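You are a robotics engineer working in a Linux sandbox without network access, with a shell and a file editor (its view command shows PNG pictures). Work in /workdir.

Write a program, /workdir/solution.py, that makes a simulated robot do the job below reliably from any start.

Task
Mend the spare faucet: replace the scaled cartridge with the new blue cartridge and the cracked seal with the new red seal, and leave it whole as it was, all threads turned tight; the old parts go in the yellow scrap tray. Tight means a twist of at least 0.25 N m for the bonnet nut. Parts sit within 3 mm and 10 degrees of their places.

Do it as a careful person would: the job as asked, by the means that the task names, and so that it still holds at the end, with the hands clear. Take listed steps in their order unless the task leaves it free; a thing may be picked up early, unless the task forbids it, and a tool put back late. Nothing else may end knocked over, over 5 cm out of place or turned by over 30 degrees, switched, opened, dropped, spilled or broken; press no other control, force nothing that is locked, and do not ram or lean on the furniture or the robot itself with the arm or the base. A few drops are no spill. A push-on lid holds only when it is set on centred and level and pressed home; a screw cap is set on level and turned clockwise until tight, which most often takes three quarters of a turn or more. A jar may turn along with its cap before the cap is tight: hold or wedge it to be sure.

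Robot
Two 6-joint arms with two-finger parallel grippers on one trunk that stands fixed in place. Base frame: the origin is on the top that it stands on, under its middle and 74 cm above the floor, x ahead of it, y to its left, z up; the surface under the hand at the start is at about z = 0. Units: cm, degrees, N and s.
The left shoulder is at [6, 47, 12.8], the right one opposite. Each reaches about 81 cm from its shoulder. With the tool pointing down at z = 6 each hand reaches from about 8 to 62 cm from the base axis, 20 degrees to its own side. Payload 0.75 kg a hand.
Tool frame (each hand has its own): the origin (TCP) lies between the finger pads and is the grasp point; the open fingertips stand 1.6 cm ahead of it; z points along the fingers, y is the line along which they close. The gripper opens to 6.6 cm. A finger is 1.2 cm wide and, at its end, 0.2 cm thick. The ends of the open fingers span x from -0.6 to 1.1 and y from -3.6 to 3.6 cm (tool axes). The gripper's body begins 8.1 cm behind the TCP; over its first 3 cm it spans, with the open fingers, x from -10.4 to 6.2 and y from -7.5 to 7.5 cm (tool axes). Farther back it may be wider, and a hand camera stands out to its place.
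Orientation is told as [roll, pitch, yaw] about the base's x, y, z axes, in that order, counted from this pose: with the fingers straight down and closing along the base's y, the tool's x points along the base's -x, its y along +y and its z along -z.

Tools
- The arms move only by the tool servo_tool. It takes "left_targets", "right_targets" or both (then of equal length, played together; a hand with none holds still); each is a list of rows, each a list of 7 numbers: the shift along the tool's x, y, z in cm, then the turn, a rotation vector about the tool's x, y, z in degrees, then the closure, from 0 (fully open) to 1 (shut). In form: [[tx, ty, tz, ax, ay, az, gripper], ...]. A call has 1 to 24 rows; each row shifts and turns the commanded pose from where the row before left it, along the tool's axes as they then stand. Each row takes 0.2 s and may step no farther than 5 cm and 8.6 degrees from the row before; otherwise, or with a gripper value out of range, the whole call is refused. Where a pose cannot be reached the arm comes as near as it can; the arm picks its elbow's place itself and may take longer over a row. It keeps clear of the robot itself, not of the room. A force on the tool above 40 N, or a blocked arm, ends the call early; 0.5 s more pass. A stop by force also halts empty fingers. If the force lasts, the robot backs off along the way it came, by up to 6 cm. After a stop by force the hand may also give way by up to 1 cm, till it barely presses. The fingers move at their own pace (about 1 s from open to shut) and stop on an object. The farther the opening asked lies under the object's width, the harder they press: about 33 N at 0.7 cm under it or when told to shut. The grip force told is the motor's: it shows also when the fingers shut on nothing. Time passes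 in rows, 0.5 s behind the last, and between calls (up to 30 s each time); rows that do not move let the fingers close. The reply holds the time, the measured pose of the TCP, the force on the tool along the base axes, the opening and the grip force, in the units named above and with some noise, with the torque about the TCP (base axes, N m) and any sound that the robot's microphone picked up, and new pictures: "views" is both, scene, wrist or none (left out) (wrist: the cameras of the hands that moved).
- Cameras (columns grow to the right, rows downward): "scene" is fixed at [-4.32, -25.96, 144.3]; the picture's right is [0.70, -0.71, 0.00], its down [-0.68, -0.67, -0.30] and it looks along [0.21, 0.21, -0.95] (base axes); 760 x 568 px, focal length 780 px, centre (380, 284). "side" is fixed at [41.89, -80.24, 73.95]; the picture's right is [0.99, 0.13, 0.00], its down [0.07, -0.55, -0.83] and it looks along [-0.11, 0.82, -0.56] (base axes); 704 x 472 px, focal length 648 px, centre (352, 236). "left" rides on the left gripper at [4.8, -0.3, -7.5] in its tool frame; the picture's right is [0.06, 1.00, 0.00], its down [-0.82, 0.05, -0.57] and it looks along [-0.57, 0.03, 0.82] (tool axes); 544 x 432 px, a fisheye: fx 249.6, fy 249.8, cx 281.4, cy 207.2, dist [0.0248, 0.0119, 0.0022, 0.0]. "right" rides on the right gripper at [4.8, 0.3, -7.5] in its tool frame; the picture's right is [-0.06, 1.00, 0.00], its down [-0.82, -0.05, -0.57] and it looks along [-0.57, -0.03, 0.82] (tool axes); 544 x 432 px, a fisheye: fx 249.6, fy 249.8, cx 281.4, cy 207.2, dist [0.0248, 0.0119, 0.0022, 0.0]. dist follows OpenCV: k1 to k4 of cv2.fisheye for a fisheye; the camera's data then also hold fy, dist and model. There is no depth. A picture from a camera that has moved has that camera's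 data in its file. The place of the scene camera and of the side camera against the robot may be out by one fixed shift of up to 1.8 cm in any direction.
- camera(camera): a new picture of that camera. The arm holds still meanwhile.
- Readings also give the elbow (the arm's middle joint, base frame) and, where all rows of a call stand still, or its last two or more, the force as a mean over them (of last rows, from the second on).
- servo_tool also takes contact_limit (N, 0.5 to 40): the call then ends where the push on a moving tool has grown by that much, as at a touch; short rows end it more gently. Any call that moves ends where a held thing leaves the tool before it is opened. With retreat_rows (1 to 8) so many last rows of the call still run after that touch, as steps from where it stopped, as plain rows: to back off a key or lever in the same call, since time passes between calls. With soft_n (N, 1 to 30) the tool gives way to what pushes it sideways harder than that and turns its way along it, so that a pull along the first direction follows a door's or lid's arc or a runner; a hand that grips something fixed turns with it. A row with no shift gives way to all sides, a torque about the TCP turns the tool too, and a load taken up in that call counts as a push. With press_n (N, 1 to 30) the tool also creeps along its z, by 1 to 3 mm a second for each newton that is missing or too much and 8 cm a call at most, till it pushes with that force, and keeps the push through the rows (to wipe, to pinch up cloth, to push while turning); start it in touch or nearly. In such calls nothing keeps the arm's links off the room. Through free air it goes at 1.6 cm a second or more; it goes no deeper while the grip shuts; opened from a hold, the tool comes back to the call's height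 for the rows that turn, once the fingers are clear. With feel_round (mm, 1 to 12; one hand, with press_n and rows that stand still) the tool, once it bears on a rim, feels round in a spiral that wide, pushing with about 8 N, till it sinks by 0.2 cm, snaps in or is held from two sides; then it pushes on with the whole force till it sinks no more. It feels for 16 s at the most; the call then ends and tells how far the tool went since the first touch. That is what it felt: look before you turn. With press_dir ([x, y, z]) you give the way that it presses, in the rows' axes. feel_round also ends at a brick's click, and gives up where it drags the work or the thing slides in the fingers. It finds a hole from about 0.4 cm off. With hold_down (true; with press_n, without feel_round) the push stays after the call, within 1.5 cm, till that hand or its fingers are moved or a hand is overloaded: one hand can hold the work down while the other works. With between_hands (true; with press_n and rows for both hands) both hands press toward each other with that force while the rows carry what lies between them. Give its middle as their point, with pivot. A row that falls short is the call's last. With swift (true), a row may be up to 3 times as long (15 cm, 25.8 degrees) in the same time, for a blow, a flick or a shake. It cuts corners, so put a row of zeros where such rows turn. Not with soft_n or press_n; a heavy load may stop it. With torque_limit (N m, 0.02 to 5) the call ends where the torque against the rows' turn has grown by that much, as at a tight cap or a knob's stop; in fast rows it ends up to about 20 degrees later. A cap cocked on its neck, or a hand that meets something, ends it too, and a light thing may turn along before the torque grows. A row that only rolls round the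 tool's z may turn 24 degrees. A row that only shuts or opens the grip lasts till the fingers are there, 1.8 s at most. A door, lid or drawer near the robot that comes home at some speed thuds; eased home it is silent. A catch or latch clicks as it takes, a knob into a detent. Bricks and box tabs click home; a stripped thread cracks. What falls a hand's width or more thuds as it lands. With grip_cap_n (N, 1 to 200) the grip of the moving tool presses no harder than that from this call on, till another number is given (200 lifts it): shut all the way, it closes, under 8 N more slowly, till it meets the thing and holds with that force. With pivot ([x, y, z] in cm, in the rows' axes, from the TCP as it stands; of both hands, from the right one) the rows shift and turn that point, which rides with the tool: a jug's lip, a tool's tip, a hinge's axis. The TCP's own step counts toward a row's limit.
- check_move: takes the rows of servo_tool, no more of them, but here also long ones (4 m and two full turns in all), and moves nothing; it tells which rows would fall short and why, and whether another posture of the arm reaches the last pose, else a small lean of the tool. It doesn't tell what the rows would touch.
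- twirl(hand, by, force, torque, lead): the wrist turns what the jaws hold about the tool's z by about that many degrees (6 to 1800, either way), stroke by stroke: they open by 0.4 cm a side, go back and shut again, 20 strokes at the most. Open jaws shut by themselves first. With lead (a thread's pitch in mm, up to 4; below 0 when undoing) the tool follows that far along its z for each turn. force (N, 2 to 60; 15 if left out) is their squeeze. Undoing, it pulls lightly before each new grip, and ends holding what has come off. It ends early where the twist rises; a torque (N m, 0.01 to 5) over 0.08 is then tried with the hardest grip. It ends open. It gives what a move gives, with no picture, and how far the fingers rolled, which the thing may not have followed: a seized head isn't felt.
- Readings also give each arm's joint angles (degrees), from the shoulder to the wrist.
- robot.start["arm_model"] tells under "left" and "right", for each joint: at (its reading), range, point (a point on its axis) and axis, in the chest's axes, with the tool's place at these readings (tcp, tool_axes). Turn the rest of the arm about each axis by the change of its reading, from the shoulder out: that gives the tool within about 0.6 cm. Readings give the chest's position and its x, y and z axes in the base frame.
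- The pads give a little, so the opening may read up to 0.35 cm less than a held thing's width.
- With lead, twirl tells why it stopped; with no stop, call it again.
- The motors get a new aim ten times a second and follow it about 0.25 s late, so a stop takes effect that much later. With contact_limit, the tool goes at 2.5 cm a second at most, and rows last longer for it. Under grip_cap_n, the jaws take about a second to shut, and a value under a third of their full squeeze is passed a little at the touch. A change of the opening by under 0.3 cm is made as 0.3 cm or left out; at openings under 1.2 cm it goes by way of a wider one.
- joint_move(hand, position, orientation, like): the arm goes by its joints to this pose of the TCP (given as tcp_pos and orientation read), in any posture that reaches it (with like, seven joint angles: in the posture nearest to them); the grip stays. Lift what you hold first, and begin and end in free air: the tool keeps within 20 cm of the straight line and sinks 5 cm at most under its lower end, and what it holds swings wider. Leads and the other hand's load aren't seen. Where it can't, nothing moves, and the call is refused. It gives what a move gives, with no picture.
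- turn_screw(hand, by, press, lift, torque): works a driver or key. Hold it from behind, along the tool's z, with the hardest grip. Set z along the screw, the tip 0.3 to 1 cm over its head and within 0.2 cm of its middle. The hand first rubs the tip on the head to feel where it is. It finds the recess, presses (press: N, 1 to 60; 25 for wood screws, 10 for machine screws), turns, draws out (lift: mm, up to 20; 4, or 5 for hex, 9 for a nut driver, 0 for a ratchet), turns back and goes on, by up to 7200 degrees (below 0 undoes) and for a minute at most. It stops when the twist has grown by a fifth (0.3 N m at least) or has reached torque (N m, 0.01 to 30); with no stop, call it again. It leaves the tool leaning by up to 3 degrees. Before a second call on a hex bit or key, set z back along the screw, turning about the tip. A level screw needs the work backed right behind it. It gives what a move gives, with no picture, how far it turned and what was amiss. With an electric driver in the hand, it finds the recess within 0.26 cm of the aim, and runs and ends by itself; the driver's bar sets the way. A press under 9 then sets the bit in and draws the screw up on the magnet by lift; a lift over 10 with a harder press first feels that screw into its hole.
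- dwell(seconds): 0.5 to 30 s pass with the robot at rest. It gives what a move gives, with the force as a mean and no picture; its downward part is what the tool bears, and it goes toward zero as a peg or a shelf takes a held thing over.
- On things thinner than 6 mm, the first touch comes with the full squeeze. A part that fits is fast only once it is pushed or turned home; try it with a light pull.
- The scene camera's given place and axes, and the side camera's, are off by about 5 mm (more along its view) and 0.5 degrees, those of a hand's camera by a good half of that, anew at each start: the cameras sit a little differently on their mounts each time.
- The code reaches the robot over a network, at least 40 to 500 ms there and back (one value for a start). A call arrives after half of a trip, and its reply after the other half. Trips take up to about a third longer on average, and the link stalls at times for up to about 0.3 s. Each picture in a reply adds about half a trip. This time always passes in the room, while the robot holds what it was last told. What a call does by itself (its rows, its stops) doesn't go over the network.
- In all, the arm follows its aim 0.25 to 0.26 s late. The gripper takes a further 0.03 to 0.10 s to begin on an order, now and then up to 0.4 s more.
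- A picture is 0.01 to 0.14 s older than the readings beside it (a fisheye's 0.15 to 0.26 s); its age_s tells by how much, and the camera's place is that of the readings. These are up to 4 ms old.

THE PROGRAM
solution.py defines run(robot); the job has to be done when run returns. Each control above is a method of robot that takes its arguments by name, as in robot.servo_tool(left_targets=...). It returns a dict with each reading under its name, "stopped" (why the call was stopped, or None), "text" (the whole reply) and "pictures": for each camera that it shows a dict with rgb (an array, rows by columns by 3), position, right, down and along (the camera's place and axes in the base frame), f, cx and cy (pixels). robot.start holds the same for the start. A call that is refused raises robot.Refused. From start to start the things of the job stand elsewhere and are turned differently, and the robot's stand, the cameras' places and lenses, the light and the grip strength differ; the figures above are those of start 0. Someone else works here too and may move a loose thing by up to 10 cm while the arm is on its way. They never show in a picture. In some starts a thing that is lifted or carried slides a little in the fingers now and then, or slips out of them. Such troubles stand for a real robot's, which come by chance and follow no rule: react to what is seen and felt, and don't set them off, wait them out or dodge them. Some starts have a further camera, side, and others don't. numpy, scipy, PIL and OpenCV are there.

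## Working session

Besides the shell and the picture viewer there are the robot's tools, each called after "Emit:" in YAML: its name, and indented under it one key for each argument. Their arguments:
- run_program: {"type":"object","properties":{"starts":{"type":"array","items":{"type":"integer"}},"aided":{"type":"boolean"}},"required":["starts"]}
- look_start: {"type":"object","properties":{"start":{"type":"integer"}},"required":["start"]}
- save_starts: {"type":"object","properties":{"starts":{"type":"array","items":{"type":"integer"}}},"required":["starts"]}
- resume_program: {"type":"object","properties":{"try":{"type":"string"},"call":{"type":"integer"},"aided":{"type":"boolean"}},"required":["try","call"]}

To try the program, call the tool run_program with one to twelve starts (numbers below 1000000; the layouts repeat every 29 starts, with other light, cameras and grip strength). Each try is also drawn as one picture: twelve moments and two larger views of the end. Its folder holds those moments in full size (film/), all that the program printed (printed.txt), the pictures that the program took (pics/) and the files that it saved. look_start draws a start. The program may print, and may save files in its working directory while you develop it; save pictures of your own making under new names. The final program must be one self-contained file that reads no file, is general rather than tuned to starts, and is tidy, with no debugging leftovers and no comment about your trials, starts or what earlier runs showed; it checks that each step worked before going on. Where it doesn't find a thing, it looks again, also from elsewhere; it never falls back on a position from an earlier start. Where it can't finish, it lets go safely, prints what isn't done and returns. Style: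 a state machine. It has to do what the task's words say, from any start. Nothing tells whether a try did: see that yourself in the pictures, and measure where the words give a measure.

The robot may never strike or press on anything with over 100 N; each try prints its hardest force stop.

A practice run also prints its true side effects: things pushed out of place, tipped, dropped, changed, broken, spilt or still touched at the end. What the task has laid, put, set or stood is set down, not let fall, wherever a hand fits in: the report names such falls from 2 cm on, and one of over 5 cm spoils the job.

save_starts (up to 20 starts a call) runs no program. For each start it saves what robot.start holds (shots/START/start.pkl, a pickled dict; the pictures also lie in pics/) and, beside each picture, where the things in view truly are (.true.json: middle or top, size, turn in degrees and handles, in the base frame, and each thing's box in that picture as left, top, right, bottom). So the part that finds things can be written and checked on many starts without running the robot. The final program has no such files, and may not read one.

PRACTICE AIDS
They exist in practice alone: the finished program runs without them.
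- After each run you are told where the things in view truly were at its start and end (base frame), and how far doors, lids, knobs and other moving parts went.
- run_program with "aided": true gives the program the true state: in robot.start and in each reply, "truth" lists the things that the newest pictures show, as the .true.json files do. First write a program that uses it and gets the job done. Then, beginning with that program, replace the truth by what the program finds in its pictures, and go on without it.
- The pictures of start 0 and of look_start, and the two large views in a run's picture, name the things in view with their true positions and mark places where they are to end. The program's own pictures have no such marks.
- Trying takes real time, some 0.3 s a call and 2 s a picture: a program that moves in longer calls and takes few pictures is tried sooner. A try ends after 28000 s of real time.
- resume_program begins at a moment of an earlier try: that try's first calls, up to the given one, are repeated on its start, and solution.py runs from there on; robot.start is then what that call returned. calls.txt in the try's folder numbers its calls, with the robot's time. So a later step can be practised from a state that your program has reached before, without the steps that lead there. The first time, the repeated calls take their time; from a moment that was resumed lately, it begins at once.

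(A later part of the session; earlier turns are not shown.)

```bash
cd /workdir && ls && wc -l src/*.py && ls runs
```

```text
__pycache__
board.py
build.py
data.py
dev_head.py
exp1.py
fake.py
fing.py
kin.py
lib.py
mont.py
pics
runs
shots
solution.py
src
start0
t1.py
t2.py
vis.py
  159 src/a_base.py
  145 src/b_board.py
  145 src/d_arm.py
  449 total
003_start1
004_start1
005_start15
005_start17
005_start3
```

```bash
cd /workdir && cat src/a_base.py src/b_board.py
```

```text
import cv2
import numpy as np

UP = np.array([0.0, 0.0, 1.0])
FULL_OPEN = 6.6


# ---------------------------------------------------------------- geometry

def rot(v):
    return cv2.Rodrigues(np.asarray(v, float))[0]


def rot_vector(R):
    return cv2.Rodrigues(np.ascontiguousarray(R))[0].ravel()


def rot_z(degrees):
    return rot(UP * np.radians(degrees))


def nearest_rotation(M):
    u, _, v = np.linalg.svd(M)
    return u @ v


def unit(v):
    return v / (np.linalg.norm(v, axis=-1, keepdims=True) + 1e-9)


def wrap(degrees, period=360):
    return (degrees + period / 2) % period - period / 2


def bearing(v):
    return np.degrees(np.arctan2(v[1], v[0]))


def attitude(heading, lean=0.0):
    """Tool axes: fingers down, their tips swung by `lean` toward `heading`, the jaws closing level."""
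    return rot_z(heading) @ rot([0, -np.radians(lean), 0]) @ np.diag([-1.0, 1.0, -1.0])


def read_pose(reply, side):
    roll, pitch, yaw = np.radians(reply[side + "_orientation"])
    R = rot([0, 0, yaw]) @ rot([0, pitch, 0]) @ rot([roll, 0, 0]) @ attitude(0)
    return np.array(reply[side + "_tcp_pos"], float), R


def sample(image, uv):
    """Bilinear values of a picture at pixel positions of any shape; zero outside it."""
    flat = uv.reshape(-1, 2)
    grid = np.zeros((-(-max(len(flat), 1) // 1024) * 1024, 2), np.float32)
    grid[:len(flat)] = np.clip(flat, -9, 9999)
    out = cv2.remap(image, grid.reshape(-1, 1024, 2), None, cv2.INTER_LINEAR)
    return out.reshape(-1, *image.shape[2:])[:len(flat)].reshape(*uv.shape[:-1], *image.shape[2:])


class Kinematics:
    """The arm's six turning joints, as robot.start describes them."""
    JOINTS = [0, 1, 3, 4, 5, 6]

    def __init__(self, start, side):
        model = start["arm_model"][side]
        chest = np.array(start["chest position"])
        self.home = np.radians(model["at"])[self.JOINTS]
        self.limits = np.radians(model["range"])[self.JOINTS]
        self.points = np.array(model["point"])[self.JOINTS] + chest
        self.axes = unit(np.array(model["axis"])[self.JOINTS])
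        self.tcp = np.array(model["tcp"]) + chest
        self.tool = nearest_rotation(np.array(model["tool_axes"]).T)

    def forward(self, q):
        """The tool's position, its axes and its Jacobian."""
        R, t, axes, points = np.eye(3), np.zeros(3), np.empty((6, 3)), np.empty((6, 3))
        for i in range(6):
            axes[i], points[i] = R @ self.axes[i], R @ self.points[i] + t
            R = R @ rot(self.axes[i] * (q[i] - self.home[i]))
            t = points[i] - R @ self.points[i]
        p = R @ self.tcp + t
        return p, R @ self.tool, np.vstack([np.cross(axes, p - points).T, axes.T])

    def inverse(self, p, R, q):
        """Joint angles near q for a pose, and by how much they miss it."""
        q = np.array(q, float)
        for _ in range(30):
            p_now, R_now, J = self.forward(q)
            miss = np.r_[p - p_now, 20 * rot_vector(R @ R_now.T)]
            if np.abs(miss).max() < 2e-3:
                break
            J[3:] *= 20
            step = np.linalg.solve(J.T @ J + 0.3 * np.eye(6), J.T @ miss)
            q += step * min(1.0, 0.4 / np.abs(step).max())
            q[2] = max(q[2], np.radians(14))
        return q, np.linalg.norm(miss)


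class View:
    """One picture with its camera: position p and axes R (right, down, along)."""

    def __init__(self, picture):
        self.p = np.array(picture["position"], float)
        self.R = nearest_rotation(np.array([picture["right"], picture["down"], picture["along"]], float).T)
        self.focal = np.array([picture["f"], picture.get("fy", picture["f"])])
        self.centre = np.array([picture["cx"], picture["cy"]]) - 0.5
        self.dist = picture.get("dist")
        self.rgb = np.asarray(picture["rgb"], np.float32)
        self.soft = cv2.GaussianBlur(self.rgb, (0, 0), 1.0)
        red, green, blue = cv2.split(self.soft)
        self.value = np.maximum(np.maximum(red, green), blue)
        self.warmth = (red - blue) / (red + blue + 20)
        level = np.percentile(self.value[::6, ::6], 85)
        dark = (self.value < 22) | ((self.value < 0.3 * level) & (self.warmth < 0.25))
        self.lit = 1 - cv2.dilate(dark.astype(np.uint8), np.ones((5, 5), np.uint8)).astype(np.float32)

    def _bend(self, angle):
        k, a = self.dist, angle * angle
        return 1 + a * (k[0] + a * (k[1] + a * (k[2] + a * k[3])))

    def project(self, points):
        X = (points - self.p) @ self.R
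        if self.dist is None:
            return X[..., :2] / np.maximum(X[..., 2:], 1e-3) * self.focal + self.centre
        radius = np.hypot(X[..., 0], X[..., 1]) + 1e-9
        angle = np.arctan2(radius, X[..., 2])
        return X[..., :2] * (angle * self._bend(angle) / radius)[..., None] * self.focal + self.centre

    def rays(self, uv):
        m = (np.asarray(uv, float) - self.centre) / self.focal
        if self.dist is None:
            return unit(np.concatenate([m, np.ones_like(m[..., :1])], -1)) @ self.R.T
        radius = np.linalg.norm(m, axis=-1, keepdims=True) + 1e-9
        angle = radius
        for _ in range(6):
            angle = radius / self._bend(angle)
        return np.concatenate([m * np.sin(angle) / radius, np.cos(angle)], -1) @ self.R.T

    def at_height(self, uv, z):
        d = self.rays(uv)
        return self.p + d * (z - self.p[2]) / d[..., 2:]

    def edge_frame(self, points, tangents, outward):
        """Pixels of edge points, their outward normals in the picture, and pixels per cm of shift."""
        uv = self.project(points)
        slope = np.stack([self.project(points + 1e-3 * e) - uv for e in np.eye(3)], -1) * 1e3
        along = unit(np.einsum("nij,nj->ni", slope, tangents))
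        normal = np.c_[along[:, 1], -along[:, 0]]
        normal *= np.where(np.einsum("ni,nij,nj->n", normal, slope, outward) < 0, -1, 1)[:, None]
        return uv, normal, np.einsum("ni,nij->nj", normal, slope)


def profiles(image, uv, normal, steps):
    return sample(image, uv[:, None] + steps[None, :, None] * normal[:, None])


def peak_centre(strength, steps):
    """Where along each profile its strongest rise lies, to a fraction of a pixel."""
    top = np.maximum(strength - 0.4 * strength.max(1, keepdims=True), 0) * (strength > 0)
    return (top * steps).sum(1) / (top.sum(1) + 1e-6)


# ---------------------------------------------------------------- the board as a landmark
# The work frame has its origin on the table under the faucet's axis, x away from the spout.
# Boxes are (x from, x to, y from, y to, top).

BOARD = (-11.5, 15.5, -29.0, 29.0, 0.9)
SLAB = (-9.93, 6.93, -7.43, 7.43, 3.65)
TRAY = (3.0, 13.0, 14.0, 27.0, 3.4)
COLUMN = (-2.8, 2.8, -2.8, 2.8, 14.0)
SPOUT = (-10.0, 0.0, -1.3, 1.3, 9.5)


def box_rim(box, spacing):
    """Points along a box's top edges, with their outward normals."""
    x0, x1, y0, y1, top = box
    corners = np.array([[x0, y0, top], [x1, y0, top], [x1, y1, top], [x0, y1, top]])
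    points, normals = [], []
    for a, b in zip(corners, np.roll(corners, -1, 0)):
        length = np.linalg.norm(b - a)
        t = np.linspace(0.6, length - 0.6, int(length / spacing))[:, None] / length
        points.append(a + t * (b - a))
        normals.append(np.tile(np.cross(b - a, UP) / length, (len(t), 1)))
    return np.vstack(points), np.vstack(normals)


BOARD_RIM, SLAB_RIM = box_rim(BOARD, 0.6), box_rim(SLAB, 0.35)


def hidden_by(box, points, eye, foot=0.0, margin=0.4):
    ray = eye - points
    ray = np.where(np.abs(ray) < 1e-6, 1e-6, ray)
    a = (np.array([box[0] - margin, box[2] - margin, foot]) - points) / ray
    b = (np.array([box[1] + margin, box[3] + margin, box[4] + margin / 2]) - points) / ray
    enter, leave = np.minimum(a, b).max(-1), np.maximum(a, b).min(-1)
    return (enter < leave) & (leave > 0)


def landmark_edges(eye):
    """Edges seen from `eye`: points, normals that leave the wood, and 0 for the board's outline,
    1 for the slab against the wood, 2 for the slab's top against its own side."""
    points, normals = BOARD_RIM[0].copy(), BOARD_RIM[1]
    points[((eye - points) * normals).sum(1) > 0, 2] = 0
    seen = ~hidden_by(SLAB, points, eye) & ~hidden_by(TRAY, points, eye)
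    top, out = SLAB_RIM
    facing = ((eye - top) * out).sum(1) / (eye[2] - SLAB[4])
    behind = top + (top - eye) * (SLAB[4] - BOARD[4]) / (eye[2] - SLAB[4])
    clear = ((facing < -0.02) & (behind[:, 0] > BOARD[0] + 0.4)) | (facing > 0.15)
    kind = np.r_[np.zeros(seen.sum()), np.where(facing[clear] > 0, 2, 1)]
    points, normals = np.vstack([points[seen], top[clear]]), np.vstack([normals[seen], -out[clear]])
    free = ~hidden_by(COLUMN, points, eye, 0, 0.2) & ~hidden_by(SPOUT, points, eye, 4, 0.2)
    return points[free], normals[free], kind[free]


def turn_toward_landmarks(view, span):
    """Turns the view, by up to `span` degrees about each axis, till the wood's outline fits."""
    points, normals, kind = landmark_edges(view.p)
    points, normals = points[kind < 2][::3], normals[kind < 2][::3]
    uv, normal, _ = view.edge_frame(points, np.cross(normals, UP), normals)
    slope = np.stack([view.project(points - 1e-3 * np.cross(e, points - view.p)) - uv for e in np.eye(3)], -1) * 1e3
    angles = np.radians(np.arange(-span, span + 0.1, 1.5))
    turns = np.stack(np.meshgrid(angles, angles, angles), -1).reshape(-1, 3)
    moved = uv + (turns @ slope.reshape(-1, 3).T).reshape(len(turns), -1, 2)
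    maps = np.dstack([view.warmth, view.lit])
    inner, outer = sample(maps, moved - 6 * normal), sample(maps, moved + 6 * normal)
    score = (np.clip(inner[..., 0] - outer[..., 0], -0.15, 0.15) * inner[..., 1] * outer[..., 1]).sum(1)
    view.R = rot(turns[score.argmax()]) @ view.R


def find_landmarks(view, uv, normal, kind, reach):
    """How far along its normal each edge is seen from its pixel, and whether it is seen at all."""
    steps = np.arange(-reach - 5, reach + 5.1)
    warmth, lit = profiles(view.warmth, uv, normal, steps), profiles(view.lit, uv, normal, steps) > 0.99
    shade = -0.4 * np.log(profiles(view.soft, uv, normal, steps)[..., 2] + 15)
    level = np.where(kind[:, None] == 2, shade, warmth)
    lit |= (kind[:, None] == 2) & lit[:, -1:]
    drop = (level[:, 3:-7] + level[:, 2:-8] - level[:, 7:-3] - level[:, 8:-2]) / 2
    drop *= lit[:, 1:-9] & lit[:, 5:-5] & lit[:, 9:-1]
    best = (np.minimum(drop, 0.25) + 0.2 * drop - 0.02 * np.abs(steps[5:-5]) / reach).argmax(1)
    offset = steps[5:-5][best]
    fine = np.arange(-5, 5.1, 0.5)
    colour = profiles(view.rgb, uv + offset[:, None] * normal, normal, fine)
    ground = colour[:, -3:, 0].sum(1) / (colour[:, -3:, 2].sum(1) + 1)
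    level = np.where(kind[:, None] == 0, colour[..., 0] - ground[:, None] * colour[..., 2], -colour[..., 2])
    offset = offset + peak_centre((level[:, :-2] - level[:, 2:]) * np.exp(-fine[1:-1] ** 2 / 32), fine[1:-1])
    return offset, drop[np.arange(len(drop)), best] > 0.06


def fit_landmarks(view, spread, reaches):
    """Corrects the view's pose by the landmarks. `spread` is the covariance of the pose as it was given.
    Returns the correction, what the picture tells about it (inverse covariance) and how many points fit."""
    p0, R0, prior = view.p.copy(), view.R.copy(), np.linalg.inv(spread)
    doubt = np.degrees(np.sqrt(np.diag(spread)[3:].max()))
    if doubt > 2.2:
        turn_toward_landmarks(view, 10.5)
    for reach in reaches:
        points, normals, kind = landmark_edges(view.p)
        uv, normal, gain = view.edge_frame(points, np.cross(normals, UP), normals)
        offset, seen = find_landmarks(view, uv, normal, kind, reach)
        points, normal, gain, kind = points[seen], normal[seen], gain[seen], kind[seen]
        found = uv[seen] + offset[seen, None] * normal
        J = np.c_[-gain, np.cross(gain, points - view.p)]
        for scale in reach / np.array([2.0, 3.0, 4.0]):
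            miss = ((found - view.project(points)) * normal).sum(1)
            weight = np.where(kind == 0, 0.3, 0.15) / (1 + (miss / max(scale, 1.0)) ** 2) ** 2
            told = J.T @ (J * weight[:, None])
            change = np.r_[view.p - p0, rot_vector(view.R @ R0.T)]
            step = np.linalg.solve(told + prior, J.T @ (weight * miss) - prior @ change)
            view.p, view.R = view.p + step[:3], rot(step[3:]) @ view.R
    view.dbg = dict(found=found, normal=normal, miss=miss, kind=kind, points=points)  # DEV
    return change + step, told, int((np.abs(miss) < 1.2).sum())


# One finger's corners in the tool frame, y counted outward from its pad: back, tip, tip, pad's edge.
FINGER = np.array([[1.108, 1.6, -0.501], [0.876, 0.0, 1.614], [-0.161, 0.0, 1.617], [-0.722, 0.052, -1.141]])


def fit_mount(view, width):
    """Shifts a view given in the tool frame till the fingers' outline fits; returns how well they were seen."""
    points, tangents, outward = [], [], []
    for sign in (-1, 1):
        corner = (FINGER + [0, width / 2, 0]) * [1, sign, 1]
        for a, b, t, out in ((1, 0, np.linspace(0.12, 1, 14), [1, 0, 1]), (1, 2, np.linspace(0.2, 0.8, 8), [0, -sign, 0]),
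                             (2, 3, np.linspace(0.08, 1, 14), [0, -sign, 0])):
            points.append(corner[a] + t[:, None] * (corner[b] - corner[a]))
            tangents.append(np.tile(corner[b] - corner[a], (len(t), 1)))
            outward.append(np.tile(out, (len(t), 1)))
    edges = np.vstack(points), np.vstack(tangents), np.vstack(outward)
    uv, normal, gain = view.edge_frame(*edges)
    span = np.arange(-0.8, 0.81, 0.08)
    shifts = np.stack(np.meshgrid(span, span, span[::2]), -1).reshape(-1, 3)
    slope = np.stack([view.project(edges[0] - 1e-3 * e) - uv for e in np.eye(3)], -1) * 1e3
    moved = uv + (shifts @ slope.reshape(-1, 3).T).reshape(len(shifts), -1, 2)
    level = np.log(view.value + 15)
    inner = sample(level, moved - 2.5 * normal)
    score = np.clip(sample(level, moved + 2.5 * normal) - inner, -0.3, 0.7).sum(1) - 0.5 * inner.sum(1)
    view.p = view.p + shifts[score.argmax()]
    steps = np.arange(-4, 4.1, 0.5)
    for scale in (2.0, 0.8, 0.8):
        uv, normal, gain = view.edge_frame(*edges)
        grey = profiles(view.rgb, uv, normal, steps).mean(-1)
        miss = peak_centre(grey[:, 2:] - grey[:, :-2], steps[1:-1])
        weight = np.clip((grey[:, -3:] - grey[:, :3]).mean(1) / 25, 0, 1) ** 2 / (1 + (miss / scale) ** 2)
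        view.p = view.p - np.linalg.solve(gain.T @ (gain * weight[:, None]) + np.eye(3), gain.T @ (weight * miss))
    return weight.mean()
```

```bash
cd /workdir && cat src/d_arm.py dev_head.py build.py exp1.py fake.py data.py mont.py
```

```text
# ---------------------------------------------------------------- one arm

class Trouble(Exception):
    """A step did not work out."""


class Arm:
    """Moves one hand in the work frame. It keeps an estimate of how the true pose differs from
    the one read (an offset for each joint and one for the shoulder), renewed by each picture."""
    FRICTION = np.radians([0.15, 0.7, 0.35, 0.22, 0.2, 0.3])
    PLAY = np.radians([0.2, 0.3, 0.3, 0.7, 0.7, 1.2])

    def __init__(self, robot, side, origin, turn):
        self.robot, self.side, self.origin, self.turn = robot, side, origin, turn
        self.kin = Kinematics(robot.start, side)
        self.shoulder = (self.kin.points[1] - origin) @ turn
        self.sign = 1 if side == "left" else -1
        self.error = np.zeros(9)
        self.doubt = np.diag(np.r_[np.radians([1.0, 0.7, 0.7, 2.5, 2.5, 2.5]), 2.0, 2.0, 0.5] ** 2)
        self.preload = np.zeros(6)
        self.closure = 0.0
        self.eye = None
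        self.q = None
        self._read(robot.start)
        self.seen_at = self.q

    def _read(self, reply):
        self.reply = reply
        rough = np.radians(reply[self.side + "_joint angles"])[Kinematics.JOINTS]
        self.q = self.kin.inverse(*read_pose(reply, self.side), rough)[0]
        self.width = reply[self.side + "_width"]

    def pose(self):
        p, R, _ = self.kin.forward(self.q + self.error[:6])
        return (p + self.error[6:] - self.origin) @ self.turn, self.turn.T @ R

    def solve(self, p, R, near):
        q, miss = self.kin.inverse(self.turn @ p + self.origin - self.error[6:], self.turn @ R, near + self.error[:6])
        return q - self.error[:6], miss

    def call(self, name, **arguments):
        self._read(getattr(self.robot, name)(**arguments))
        LOG.append((name, self.side, arguments, self.reply, self.pose(), self.preload.copy()))  # DEV
        return self.reply

    def path(self, poses, step, swing=8.0):
        """Joint angles along straight lines through the poses, one set for each row."""
        (p, R), q, out = self.pose(), self.q, []
        for p_to, R_to in poses:
            turn = rot_vector(R.T @ R_to)
            count = int(np.ceil(max(np.linalg.norm(p_to - p) / step, np.degrees(np.linalg.norm(turn)) / swing, 1)))
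            for t in np.arange(1, count + 1) / count:
                q, miss = self.solve(p + t * (p_to - p), R @ rot(t * turn), q)
                out.append(q)
            p, R = np.asarray(p_to, float), R_to
        if miss > 1.0:
            raise Trouble("the %s hand does not reach %s" % (self.side, np.round(p, 1)))
        return out

    def follow(self, joints, still=0, **options):
        """Runs through joint angles, aiming past each by what the joint's friction holds back."""
        q_from, load = self.q, self.preload
        p, R, _ = self.kin.forward(q_from + load)
        rows, last, loads = [], q_from, load.copy()
        for q in joints:
            moving = np.abs(q - last) > np.radians(0.04)
            loads = np.where(moving, np.sign(q - last) * self.FRICTION, loads)
            last = np.where(moving, q, last)
            p_to, R_to, _ = self.kin.forward(last + loads)
            turn = rot_vector(R.T @ R_to)
            parts = int(max(np.linalg.norm(p_to - p) / 4.95, np.degrees(np.linalg.norm(turn)) / 8.55)) + 1
            for k in range(parts):
                shift = (p_to - p) @ R @ rot(turn * k / parts) / parts
                rows.append([float(v) for v in (*shift, *np.degrees(turn / parts), self.closure)])
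            p, R = p_to, R_to
        rows += [[0.0] * 6 + [self.closure]] * still
        views = options.pop("views", None)
        for k in range(0, len(rows), 24):
            shown = {"views": views} if views and k + 24 >= len(rows) else {}
            if self.call("servo_tool", **{self.side + "_targets": rows[k:k + 24]}, **options, **shown)["stopped"]:
                self.preload = np.zeros(6)
                return False
        LOG.append(("aim", self.side, q_from, load, last, loads, self.q))  # DEV
        self.preload = np.clip(last + loads - self.q, -self.FRICTION, self.FRICTION)
        return True

    def move(self, *poses, step=4.0, look=False, **options):
        """Goes through the poses; with look it returns a view from the last one, else whether it got there."""
        if look:
            options.update(still=2, views="wrist")
        arrived = self.follow(self.path(poses, step, 7.5), **options)
        return self.look(self.reply["pictures"].get(self.side) if "pictures" in self.reply else None) if look else arrived

    def look(self, picture=None):
        """A view in the work frame, whose landmarks have renewed the arm's error."""
        picture = picture or self.robot.camera(camera=self.side)["pictures"][self.side]
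        view = View(picture)
        if self.eye is None:
            p, R = read_pose(self.reply, self.side)
            view.p, view.R = (view.p - p) @ R, R.T @ view.R
            quality = fit_mount(view, self.width)
            self.eye = view.p, view.R
            print("mount", self.side, view.p, quality)  # DEV
        travel = np.abs(self.q - self.seen_at)
        drift = np.r_[np.minimum(travel, self.PLAY) + 0.02 * travel + np.radians(0.05), [0.02 + 0.2 * travel[:3].max()] * 3]
        self.doubt, self.seen_at = self.doubt + np.diag(drift ** 2), self.q
        p, R = self.pose()
        view.p, view.R = p + R @ self.eye[0], R @ self.eye[1]
        J = self.kin.forward(self.q + self.error[:6])[2]
        shift, turn = self.turn.T @ J[:3], self.turn.T @ J[3:]
        A = np.block([[shift + np.cross(turn.T, view.p - p).T, self.turn.T], [turn, np.zeros((3, 3))]])
        spread = A @ self.doubt @ A.T
        change, told, count = fit_landmarks(view, spread, (12, 6, 3))
        self.error = self.error + self.doubt @ A.T @ np.linalg.solve(spread, change)
        self.doubt = np.linalg.inv(np.linalg.inv(self.doubt) + A.T @ told @ A)
        print("  look", self.side, count, "change", change[:3], np.degrees(change[3:]), "err", np.degrees(self.error[:6]), self.error[6:])  # DEV
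        LOG.append(("look", self.side, picture, self.reply, view.p, view.R, self.pose(), self.eye, self.q, told))  # DEV
        return view

    def settle(self, p, R, tolerance=0.08, depth=0.15, tries=5):
        """Corrects the pose by small steps, sparing the joints that stick most."""
        for _ in range(tries):
            p_now, R_now = self.pose()
            miss = np.r_[p - p_now, rot_vector(R @ R_now.T)]
            scale = np.array([tolerance, tolerance, depth, *np.radians([1.0, 1.0, 1.5])])
            print("  settle", miss[:3], np.degrees(miss[3:]))  # DEV
            if np.all(np.abs(miss) <= scale):
                return True
            J = self.kin.forward(self.q + self.error[:6])[2]
            J = np.vstack([self.turn.T @ J[:3], self.turn.T @ J[3:]]) / scale[:, None]
            best = None
            for used in ([0, 2, 3, 4, 5], range(6)):
                step = np.zeros(6)
                step[used] = np.linalg.lstsq(J[:, used], miss / scale, rcond=None)[0]
                if best is None and np.abs(J @ step - miss / scale).max() < 0.6:
                    best = step
            self.follow([self.q + best])
        return False

    def grip(self, width, **options):
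        self.closure = float(np.clip(1 - width / FULL_OPEN, 0, 1))
        self.call("servo_tool", **{self.side + "_targets": [[0.0] * 6 + [self.closure]]}, **options)
        return self.width
import pickle, time, traceback  # DEV
LOG = []  # DEV
np.set_printoptions(precision=2, suppress=True, linewidth=200)  # DEV
def note(tag, arm, text=False):  # DEV
    p, R = arm.pose(); r = arm.reply; s = arm.side  # DEV
    print("==", tag, "t", r["t"], "real %d" % (time.time() - T0), s, p, "z", R[:, 2], "w", arm.width, r[s + "_grip_force"], "F", r[s + "_wrist_force"], r[s + "_ft_torque"], "q", np.degrees(arm.q).round(), r["stopped"])  # DEV
    if text: print("   TEXT", [l for l in r["text"].split("\n") if not l.startswith(("left_", "right_", "chest", "t:"))])  # DEV
    LOG.append(("note", tag))  # DEV
T0 = time.time()  # DEV
def dump(robot):  # DEV
    pickle.dump((robot.start, LOG), open("log.pkl", "wb"))  # DEV
import sys,glob,re
# build.py dev <extra file> | final
mode=sys.argv[1]; parts=[open(f).read() for f in sorted(glob.glob('/workdir/src/*.py'))]
if mode!='final':
    parts.insert(1,open('/workdir/dev_head.py').read())
    for f in sys.argv[2:]: parts.append('\n\n'+open(f).read())
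src=''.join(parts)
if mode=='final': src=''.join(l for l in src.splitlines(True) if '# DEV' not in l)
compile(src,'solution.py','exec')
open('/workdir/solution.py' if mode!='lib' else '/workdir/lib.py','w').write(src)
def show_truth(r, F):
    for t in r.get("truth") or []:
        if "centre" in t and any(k in t["name"] for k in ("dome", "lever", "nut", "seal", "cartridge")):
            print("     T", t["name"], np.array(t["centre"]) - F, t["size"], t["yaw"], t["tilt"], t["foot_top_z"])

def run(robot):
    try:
        explore(robot)
    except Exception:
        traceback.print_exc(file=__import__("sys").stdout)
    dump(robot)

def explore(robot):
    print("clock", time.strftime("%T"))
    F = np.array([*[t for t in robot.start["truth"] if t["name"] == "faucet dome"][0]["centre"][:2], 0.0])
    arms = {s: Arm(robot, s, F, np.eye(3)) for s in ("left", "right")}
    a, b = (arms["left"], arms["right"]) if F[1] >= 0 else (arms["right"], arms["left"])
    s = a.sign
    V = lambda *v: np.array(v, float)
    a.look(robot.start["pictures"][a.side])
    b.move((V(22, -s * 36, 28) - F, attitude(0)))
    def reach(p, R, tag):
        a.move((p, R), look=True, step=3); a.settle(p, R); note(tag, a); show_truth(a.reply, F)
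    def park(p, R, tag, over):
        a.move((V(p[0], p[1], over), R), (p + 2 * UP, R), look=True); a.settle(p + 2 * UP, R, 0.2, 0.2)
        a.move((p - 0.1 * UP, R), step=0.7); note(tag + " down", a); a.grip(6.6)
        a.move((p - 4 * R[:, 2], R), look=True); note(tag + " parked", a); show_truth(a.reply, F)
    R = attitude(0, 20); G = V(0, 0, 16.1)
    reach(G - 4 * R[:, 2], R, "over lever")
    reach(G, R, "at lever")
    a.grip(0); note("lever gripped", a)
    a.move((G + 1.0 * UP, R), step=0.5); note("lever pulled 1", a)
    a.move((G + 3.0 * UP, R), step=0.7, look=True); note("lever pulled", a); show_truth(a.reply, F)
    park(V(-2, s * 18, 0.9 + 1.5), R, "lever", 19)
    head = bearing(-a.shoulder)
    def undo(z, tag):
        R = attitude(head); G = V(0, 0, z)
        Rl = attitude(head, 15)
        a.move((V(*a.pose()[0][:2], 19), Rl)); reach(V(0, 0, 18.5), Rl, "over " + tag)
        a.move((G + 2 * UP, attitude(head, 5))); reach(G, R, "at " + tag)
        a.grip(0); note(tag + " gripped", a); w = a.width
        a.move((G + 0.8 * UP, R), step=0.4, look=True); note(tag + " tugged", a); show_truth(a.reply, F)
        a.move((G, R), step=0.4)
        for k in range(2):
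            a.call("twirl", hand=a.side, by=-900, force=30, lead=-2.0); a.preload[:] = 0; note(tag + " twirled", a, True)
            a.closure = 1 - a.width / 6.6 if a.reply[a.side + "_grip_force"] < 3 else 1.0
            r = robot.camera(camera=a.side); a.look(r["pictures"][a.side]); show_truth(r, F)
            if a.closure == 1.0: break
        a.grip(6.6)
        reach(G, Rl, "regrip " + tag); a.grip(0); note(tag + " gripped", a)
        a.move((G + 7 * UP, Rl), step=1, look=True); note(tag + " lifted", a); show_truth(a.reply, F)
        return Rl
    Rl = undo(13.4, "dome")
    park(V(-17, s * 11, 13.4 - 9.9), Rl, "dome", 20)
    a.move((V(*a.pose()[0][:2], 19), Rl), (V(0, 0, 19), Rl), look=True); show_truth(a.reply, F)
    nut = [t for t in a.reply["truth"] if "nut" in t["name"]][0]; foot, top = nut["foot_top_z"]
    Rl = undo(top - 0.2, "nut")
    park(V(-17, s * 21, top - 0.2 - foot), Rl, "nut", 20)
    a.move((V(*a.pose()[0][:2], 19), Rl))
    for p, R in ((V(0, 0, 18), Rl), (V(0, s * 2, 14.5), attitude(-s * 90, 25)), (V(-1.5, 0, 15), attitude(0, 20))):
        a.move((p, R), look=True); note("view", a); show_truth(a.reply, F)
    print("clock", time.strftime("%T"))
"""Kinematic stand-in for dry runs: catches crashes, unreachable poses and bad rows."""
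import numpy as np, sys, json, importlib.util
from scipy.spatial.transform import Rotation as Rot
import data
class Refused(Exception): pass
class Fake:
    Refused=Refused
    def __init__(s,i,L):
        s.L=L; s.start=data.start(i); s.start['truth']=list(data.truth(i).values())+[dict(name='bonnet nut',centre=[0,0,0],size=0,yaw=0,tilt=0,foot_top_z=[10.3,13.3])]
        s.kin={h:L.Kinematics(s.start,h) for h in ('left','right')}; s.q={h:s.kin[h].home.copy() for h in s.kin}
        s.c={h:L.read_pose(s.start,h) for h in s.kin}; s.w={h:6.6 for h in s.kin}; s.t=0; s.n=0; s.pics=0
    def rep(s,views=None):
        r=dict(s.start); r['t']=round(s.t,1); s.n+=1
        for h in s.kin:
            p,R,_=s.kin[h].forward(s.q[h]); r[h+'_tcp_pos']=list(p); r[h+'_orientation']=list(Rot.from_matrix(R@np.diag([-1,1,-1])).as_euler('xyz',degrees=True))
            r[h+'_joint angles']=list(np.degrees(np.insert(s.q[h],2,0))); r[h+'_width']=s.w[h]
        r['pictures']={h:dict(p,rgb=np.full_like(p['rgb'],100)) for h,p in s.start['pictures'].items()} if views else {}
        s.pics+=bool(views); return r
    def servo_tool(s,left_targets=None,right_targets=None,views=None,**k):
        for h,rows in (('left',left_targets),('right',right_targets)):
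            if rows is None: continue
            assert 1<=len(rows)<=24; json.dumps([rows,k]); p,R=s.c[h]
            for r in rows:
                assert np.linalg.norm(r[:3])<=5 and np.linalg.norm(r[3:6])<=(24 if r[3]==r[4]==0 else 8.6) and 0<=r[6]<=1,r
                p=p+R@np.array(r[:3]); R=R@s.L.rot(np.radians(r[3:6])); s.q[h],m=s.kin[h].inverse(p,R,s.q[h]); s.w[h]=6.6*(1-r[6])
                lim=s.kin[h].limits
                if m>0.3 or (s.q[h]<lim[:,0]).any() or (s.q[h]>lim[:,1]).any(): print('!!! short',h,round(m,2),p.round(1),np.degrees(s.q[h]).round())
            s.c[h]=p,R
        s.t+=0.2*len(left_targets or right_targets)+0.6; return s.rep(views)
    def camera(s,camera): s.t+=0.2; return s.rep(True)
    def twirl(s,**k): s.t+=15; return s.rep()
def load():
    sp=importlib.util.spec_from_file_location('sol','/workdir/solution.py'); L=importlib.util.module_from_spec(sp); sp.loader.exec_module(L)
    L.Arm.FRICTION=np.zeros(6); L.dump=lambda r:None; return L
if __name__=='__main__':
    for i in sys.argv[1:]:
        L=load(); f=Fake(int(i),L); L.run(f); print('@@',i,'t',f.t,'calls',f.n,'pics',f.pics)
import pickle,json,glob,cv2,numpy as np
def start(i): return pickle.load(open(f'/workdir/shots/{i}/start.pkl','rb'))
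def truth(i):
    th={}
    for f in glob.glob(f'/workdir/shots/{i}/pics/*.true.json'):
        for t in json.load(open(f))['things']: th[t['name']]=t
    return th
def F(i): return np.array([*truth(i)['faucet dome']['centre'][:2],0.])
def pic(f):
    d=json.load(open(f[:-4]+'.json')); d['rgb']=cv2.imread(f)[...,::-1].copy(); return d
import cv2,sys,numpy as np
def mont(ims,cols,out,scale=1):
    ims=[cv2.imread(i) if isinstance(i,str) else i for i in ims]
    h=max(i.shape[0] for i in ims); w=max(i.shape[1] for i in ims)
    t=[]
    for i in ims:
        z=np.zeros((h,w,3),np.uint8); z[:i.shape[0],:i.shape[1]]=i if i.ndim==3 else i[...,None]; t.append(z)
    while len(t)%cols: t.append(np.zeros((h,w,3),np.uint8))
    m=np.vstack([np.hstack(t[k:k+cols]) for k in range(0,len(t),cols)])
    if scale!=1: m=cv2.resize(m,None,fx=scale,fy=scale,interpolation=cv2.INTER_AREA if scale<1 else cv2.INTER_CUBIC)
    cv2.imwrite(out,m)
if __name__=='__main__':
    # mont.py cols scale x0,y0,x1,y1|- files...
    cols=int(sys.argv[1]); sc=float(sys.argv[2]); ims=[]
    for f in sys.argv[4:]:
        im=cv2.imread(f)
        if sys.argv[3]!='-':
            x0,y0,x1,y1=map(int,sys.argv[3].split(',')); im=im[y0:y1,x0:x1]
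        im=cv2.resize(im,None,fx=sc,fy=sc,interpolation=cv2.INTER_AREA if sc<1 else cv2.INTER_CUBIC)
        cv2.putText(im,f.split('/')[-1][:-4],(2,12),0,0.45,(255,0,255),1)
        ims.append(im)
    mont(ims,cols,'/workdir/pics/m.png')
```

```bash
cd /workdir && ls runs/005_start3/pics | grep png | tr '\n' ' '; echo; grep -a "^==" runs/005_start3/printed.txt | cut -c1-150
```

```text
000_left.png 000_right.png 000_scene.png 000_side.png 002_left.png 005_left.png 011_left.png 012_left.png 017_left.png 020_left.png 029_left.png 033_left.png 037_left.png 039_left.png 043_left.png 044_left.png 051_left.png 052_left.png 055_left.png 058_left.png 062_left.png 067_left.png 070_left.png 073_left.png 080_left.png 081_left.png 088_left.png 090_left.png 092_left.png 093_left.png 
== over lever t 6.3 real 42 left [-1.39 -0.04 19.75] z [ 0.34  0.01 -0.94] w 6.59 0.0 F [-5.0, 9.3, -4.9] [-0.21, 0.01, -0.03] q [ 63.  23.  66. -17. 
== at lever t 10.2 real 67 left [-0.03 -0.01 16.11] z [ 0.34  0.01 -0.94] w 6.59 0.0 F [-4.9, 10.4, -3.3] [-0.25, 0.0, -0.05] q [ 62.  25.  71. -17.  
== lever gripped t 11.9 real 78 left [-0.    0.04 16.15] z [ 0.34  0.01 -0.94] w 2.56 29.6 F [-6.4, 12.1, -0.3] [-0.27, 0.0, -0.06] q [ 62.  25.  71. 
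== lever pulled 1 t 13.1 real 86 left [ 0.05 -0.01 17.04] z [ 0.34  0.01 -0.94] w 2.56 29.9 F [0.3, 0.7, -3.7] [0.12, -0.04, 0.01] q [ 62.  25.  69. -
== lever pulled t 15.0 real 91 left [ 0.13 -0.27 18.97] z [ 0.34 -0.   -0.94] w 2.56 30.0 F [0.9, -2.4, -6.8] [-0.17, -0.23, -0.03] q [ 62.  24.  65. 
== lever down t 21.1 real 104 left [-2.01 18.15  2.84] z [ 0.35 -0.   -0.94] w 2.56 30.0 F [-5.5, 4.7, 17.5] [0.01, 0.18, 0.03] q [ 49.   7. 126. -25.
== lever parked t 24.2 real 113 left [-3.27 19.03  5.64] z [ 0.33  0.03 -0.94] w 6.59 0.1 F [0.3, 0.4, -6.7] [-0.14, -0.15, -0.09] q [ 50.   1. 126. -
== over dome t 34.9 real 130 left [ 0.01  0.01 18.33] z [ 0.14 -0.2  -0.97] w 6.59 0.1 F [-5.3, 8.5, -2.0] [0.19, 0.07, -0.04] q [54. 21. 70.  2. 76. 
== at dome t 38.9 real 137 left [ 0.07 -0.06 13.44] z [-0.01  0.01 -1.  ] w 6.59 0.1 F [-8.2, 11.6, -3.2] [-0.15, -0.08, 0.0] q [54. 34. 58.  2. 91. -
== dome gripped t 40.9 real 141 left [-0.1  -0.18 13.43] z [-0.01  0.01 -1.  ] w 5.18 30.1 F [-4.8, 6.6, -0.7] [-0.34, 0.08, 0.02] q [55. 34. 58.  1. 
== dome tugged t 42.5 real 147 left [-0.06 -0.14 13.44] z [-0.01  0.01 -1.  ] w 5.18 29.9 F [7.9, -12.6, -1.6] [0.49, -0.28, -0.03] q [55. 34. 58.  2.
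== dome twirled t 47.2 real 157 left [ 0.03 -0.02 13.48] z [-0. -0. -1.] w 5.18 29.9 F [2.0, -3.9, 1.2] [0.13, 0.0, 0.0] q [54. 33. 59.  2. 90.  9.] i
== regrip dome t 52.1 real 167 left [-0.07  0.08 13.27] z [ 0.14 -0.21 -0.97] w 6.59 0.1 F [1.1, -1.3, -5.9] [-0.17, -0.18, 0.03] q [54. 22. 79.  2. 6
== dome gripped t 54.0 real 172 left [-0.16  0.06 13.32] z [ 0.14 -0.21 -0.97] w 5.11 29.8 F [1.1, -3.1, -2.2] [-0.07, -0.14, 0.03] q [54. 22. 79.  2.
== dome lifted t 56.9 real 180 left [ 0.1  -0.08 20.61] z [ 0.15 -0.21 -0.97] w 5.11 30.2 F [0.1, -1.3, -5.9] [-0.21, -0.08, 0.03] q [54. 21. 67.  2. 
== dome down t 64.1 real 196 left [-16.94  10.86   3.94] z [ 0.15 -0.23 -0.96] w 5.11 29.2 F [-1.8, 4.4, 20.1] [0.33, 0.13, 0.06] q [ 70.   1. 132.  -
== dome parked t 67.2 real 204 left [-17.8   11.96   7.82] z [ 0.14 -0.22 -0.97] w 6.59 0.1 F [0.2, -1.1, -6.2] [-0.18, -0.09, -0.03] q [ 70.  -6. 131
== over nut t 74.5 real 219 left [ 0.05 -0.   18.48] z [ 0.15 -0.22 -0.97] w 6.59 0.1 F [9.2, -12.1, 3.1] [0.13, 0.13, -0.01] q [54. 21. 71.  2. 75. -
== at nut t 78.4 real 227 left [-0.05  0.03 12.82] z [-0.01  0.01 -1.  ] w 6.59 0.0 F [-4.3, 6.2, -2.2] [-0.16, -0.19, 0.0] q [54. 33. 60.  2. 90. -0.
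== nut gripped t 80.4 real 232 left [-0.17  0.02 12.81] z [-0.01  0.01 -1.  ] w 4.32 30.2 F [-8.6, 11.2, -0.1] [-0.13, -0.23, 0.02] q [55. 34. 59.  2.
== nut tugged t 82.2 real 238 left [-0.18 -0.01 12.81] z [-0.01  0.01 -1.  ] w 4.32 29.8 F [-2.9, 1.8, -12.0] [-0.14, -0.09, 0.11] q [55. 34. 59.  2. 
== nut twirled t 132.3 real 331 left [-0.21  0.14 15.26] z [ 0.02 -0.02 -1.  ] w 6.59 0.1 F [-4.8, 5.6, -3.9] [-0.11, -0.18, -0.05] q [ 55.  31.  60. 
== nut twirled t 195.6 real 453 left [ 0.15 -0.91 14.86] z [ 0.02 -0.05 -1.  ] w 0.43 30.1 F [0.5, 0.1, 0.3] [0.0, 0.03, -0.03] q [ 54.  32.  58.   3.
== regrip nut t 209.3 real 483 left [-0.02 -0.02 12.73] z [ 0.14 -0.21 -0.97] w 6.55 0.0 F [7.5, -9.9, 1.0] [0.11, 0.21, 0.02] q [54. 22. 80.  2. 66. 
== nut gripped t 211.2 real 488 left [-0.23 -0.12 12.74] z [ 0.14 -0.21 -0.97] w 4.32 29.6 F [4.4, -6.5, -0.5] [0.01, 0.04, 0.02] q [54. 22. 80.  2. 6
== nut lifted t 214.1 real 498 left [-0.27  0.72 16.86] z [ 0.1  -0.15 -0.98] w 4.32 29.7 F [-4.9, 6.1, -32.1] [-0.05, -0.44, 0.01] q [54. 22. 71.  2.
== nut down t 222.1 real 518 left [-17.    20.94   2.37] z [ 0.14 -0.21 -0.97] w 0.0 22.3 F [-0.9, -1.3, 4.8] [0.16, 0.02, -0.02] q [ 60. -14. 150.  -
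== nut parked t 226.4 real 526 left [-17.83  21.73   6.99] z [ 0.15 -0.21 -0.97] w 6.59 0.0 F [0.9, -0.5, -6.7] [-0.12, -0.16, -0.05] q [ 60. -24. 148
== view t 231.1 real 534 left [ 0.43 -0.05 18.24] z [ 0.15 -0.21 -0.97] w 6.59 0.0 F [-6.8, 9.0, -3.7] [-0.13, -0.2, 0.0] q [54. 21. 72.  2. 74. -1.] 
== view t 233.6 real 539 left [ 0.02  2.06 14.44] z [-0.01 -0.42 -0.91] w 6.59 0.0 F [8.4, -10.0, 0.9] [0.23, 0.09, -0.07] q [ 46.  16.  88.  21.  61.
== view t 237.6 real 548 left [-2.6  -1.49 14.5 ] z [ 0.33 -0.01 -0.94] w 6.59 0.0 F [-5.5, 11.1, -1.5] [-0.22, 0.03, -0.07] q [ 63.  23.  76. -18.  7
```

View /workdir/start0/pics/000_side.png

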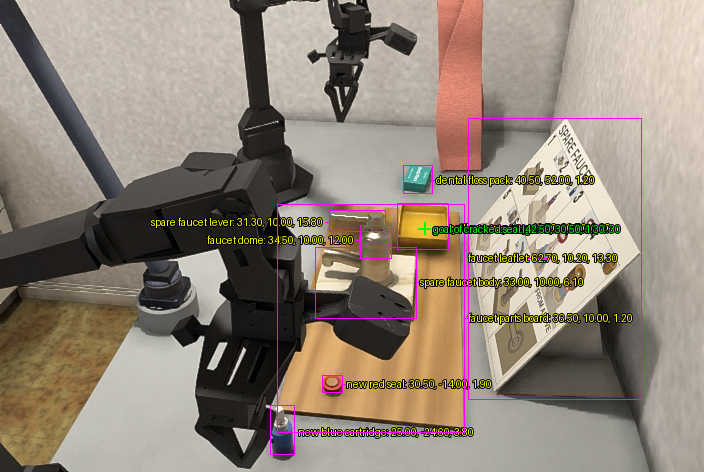

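```bash
cd /workdir && P=runs/005_start3/pics; python3 mont.py 3 0.8 - $P/012_left.png $P/020_left.png $P/029_left.png $P/055_left.png $P/058_left.png $P/062_left.png $P/067_left.png $P/090_left.png $P/093_left.png
```

```text
(no output)
```

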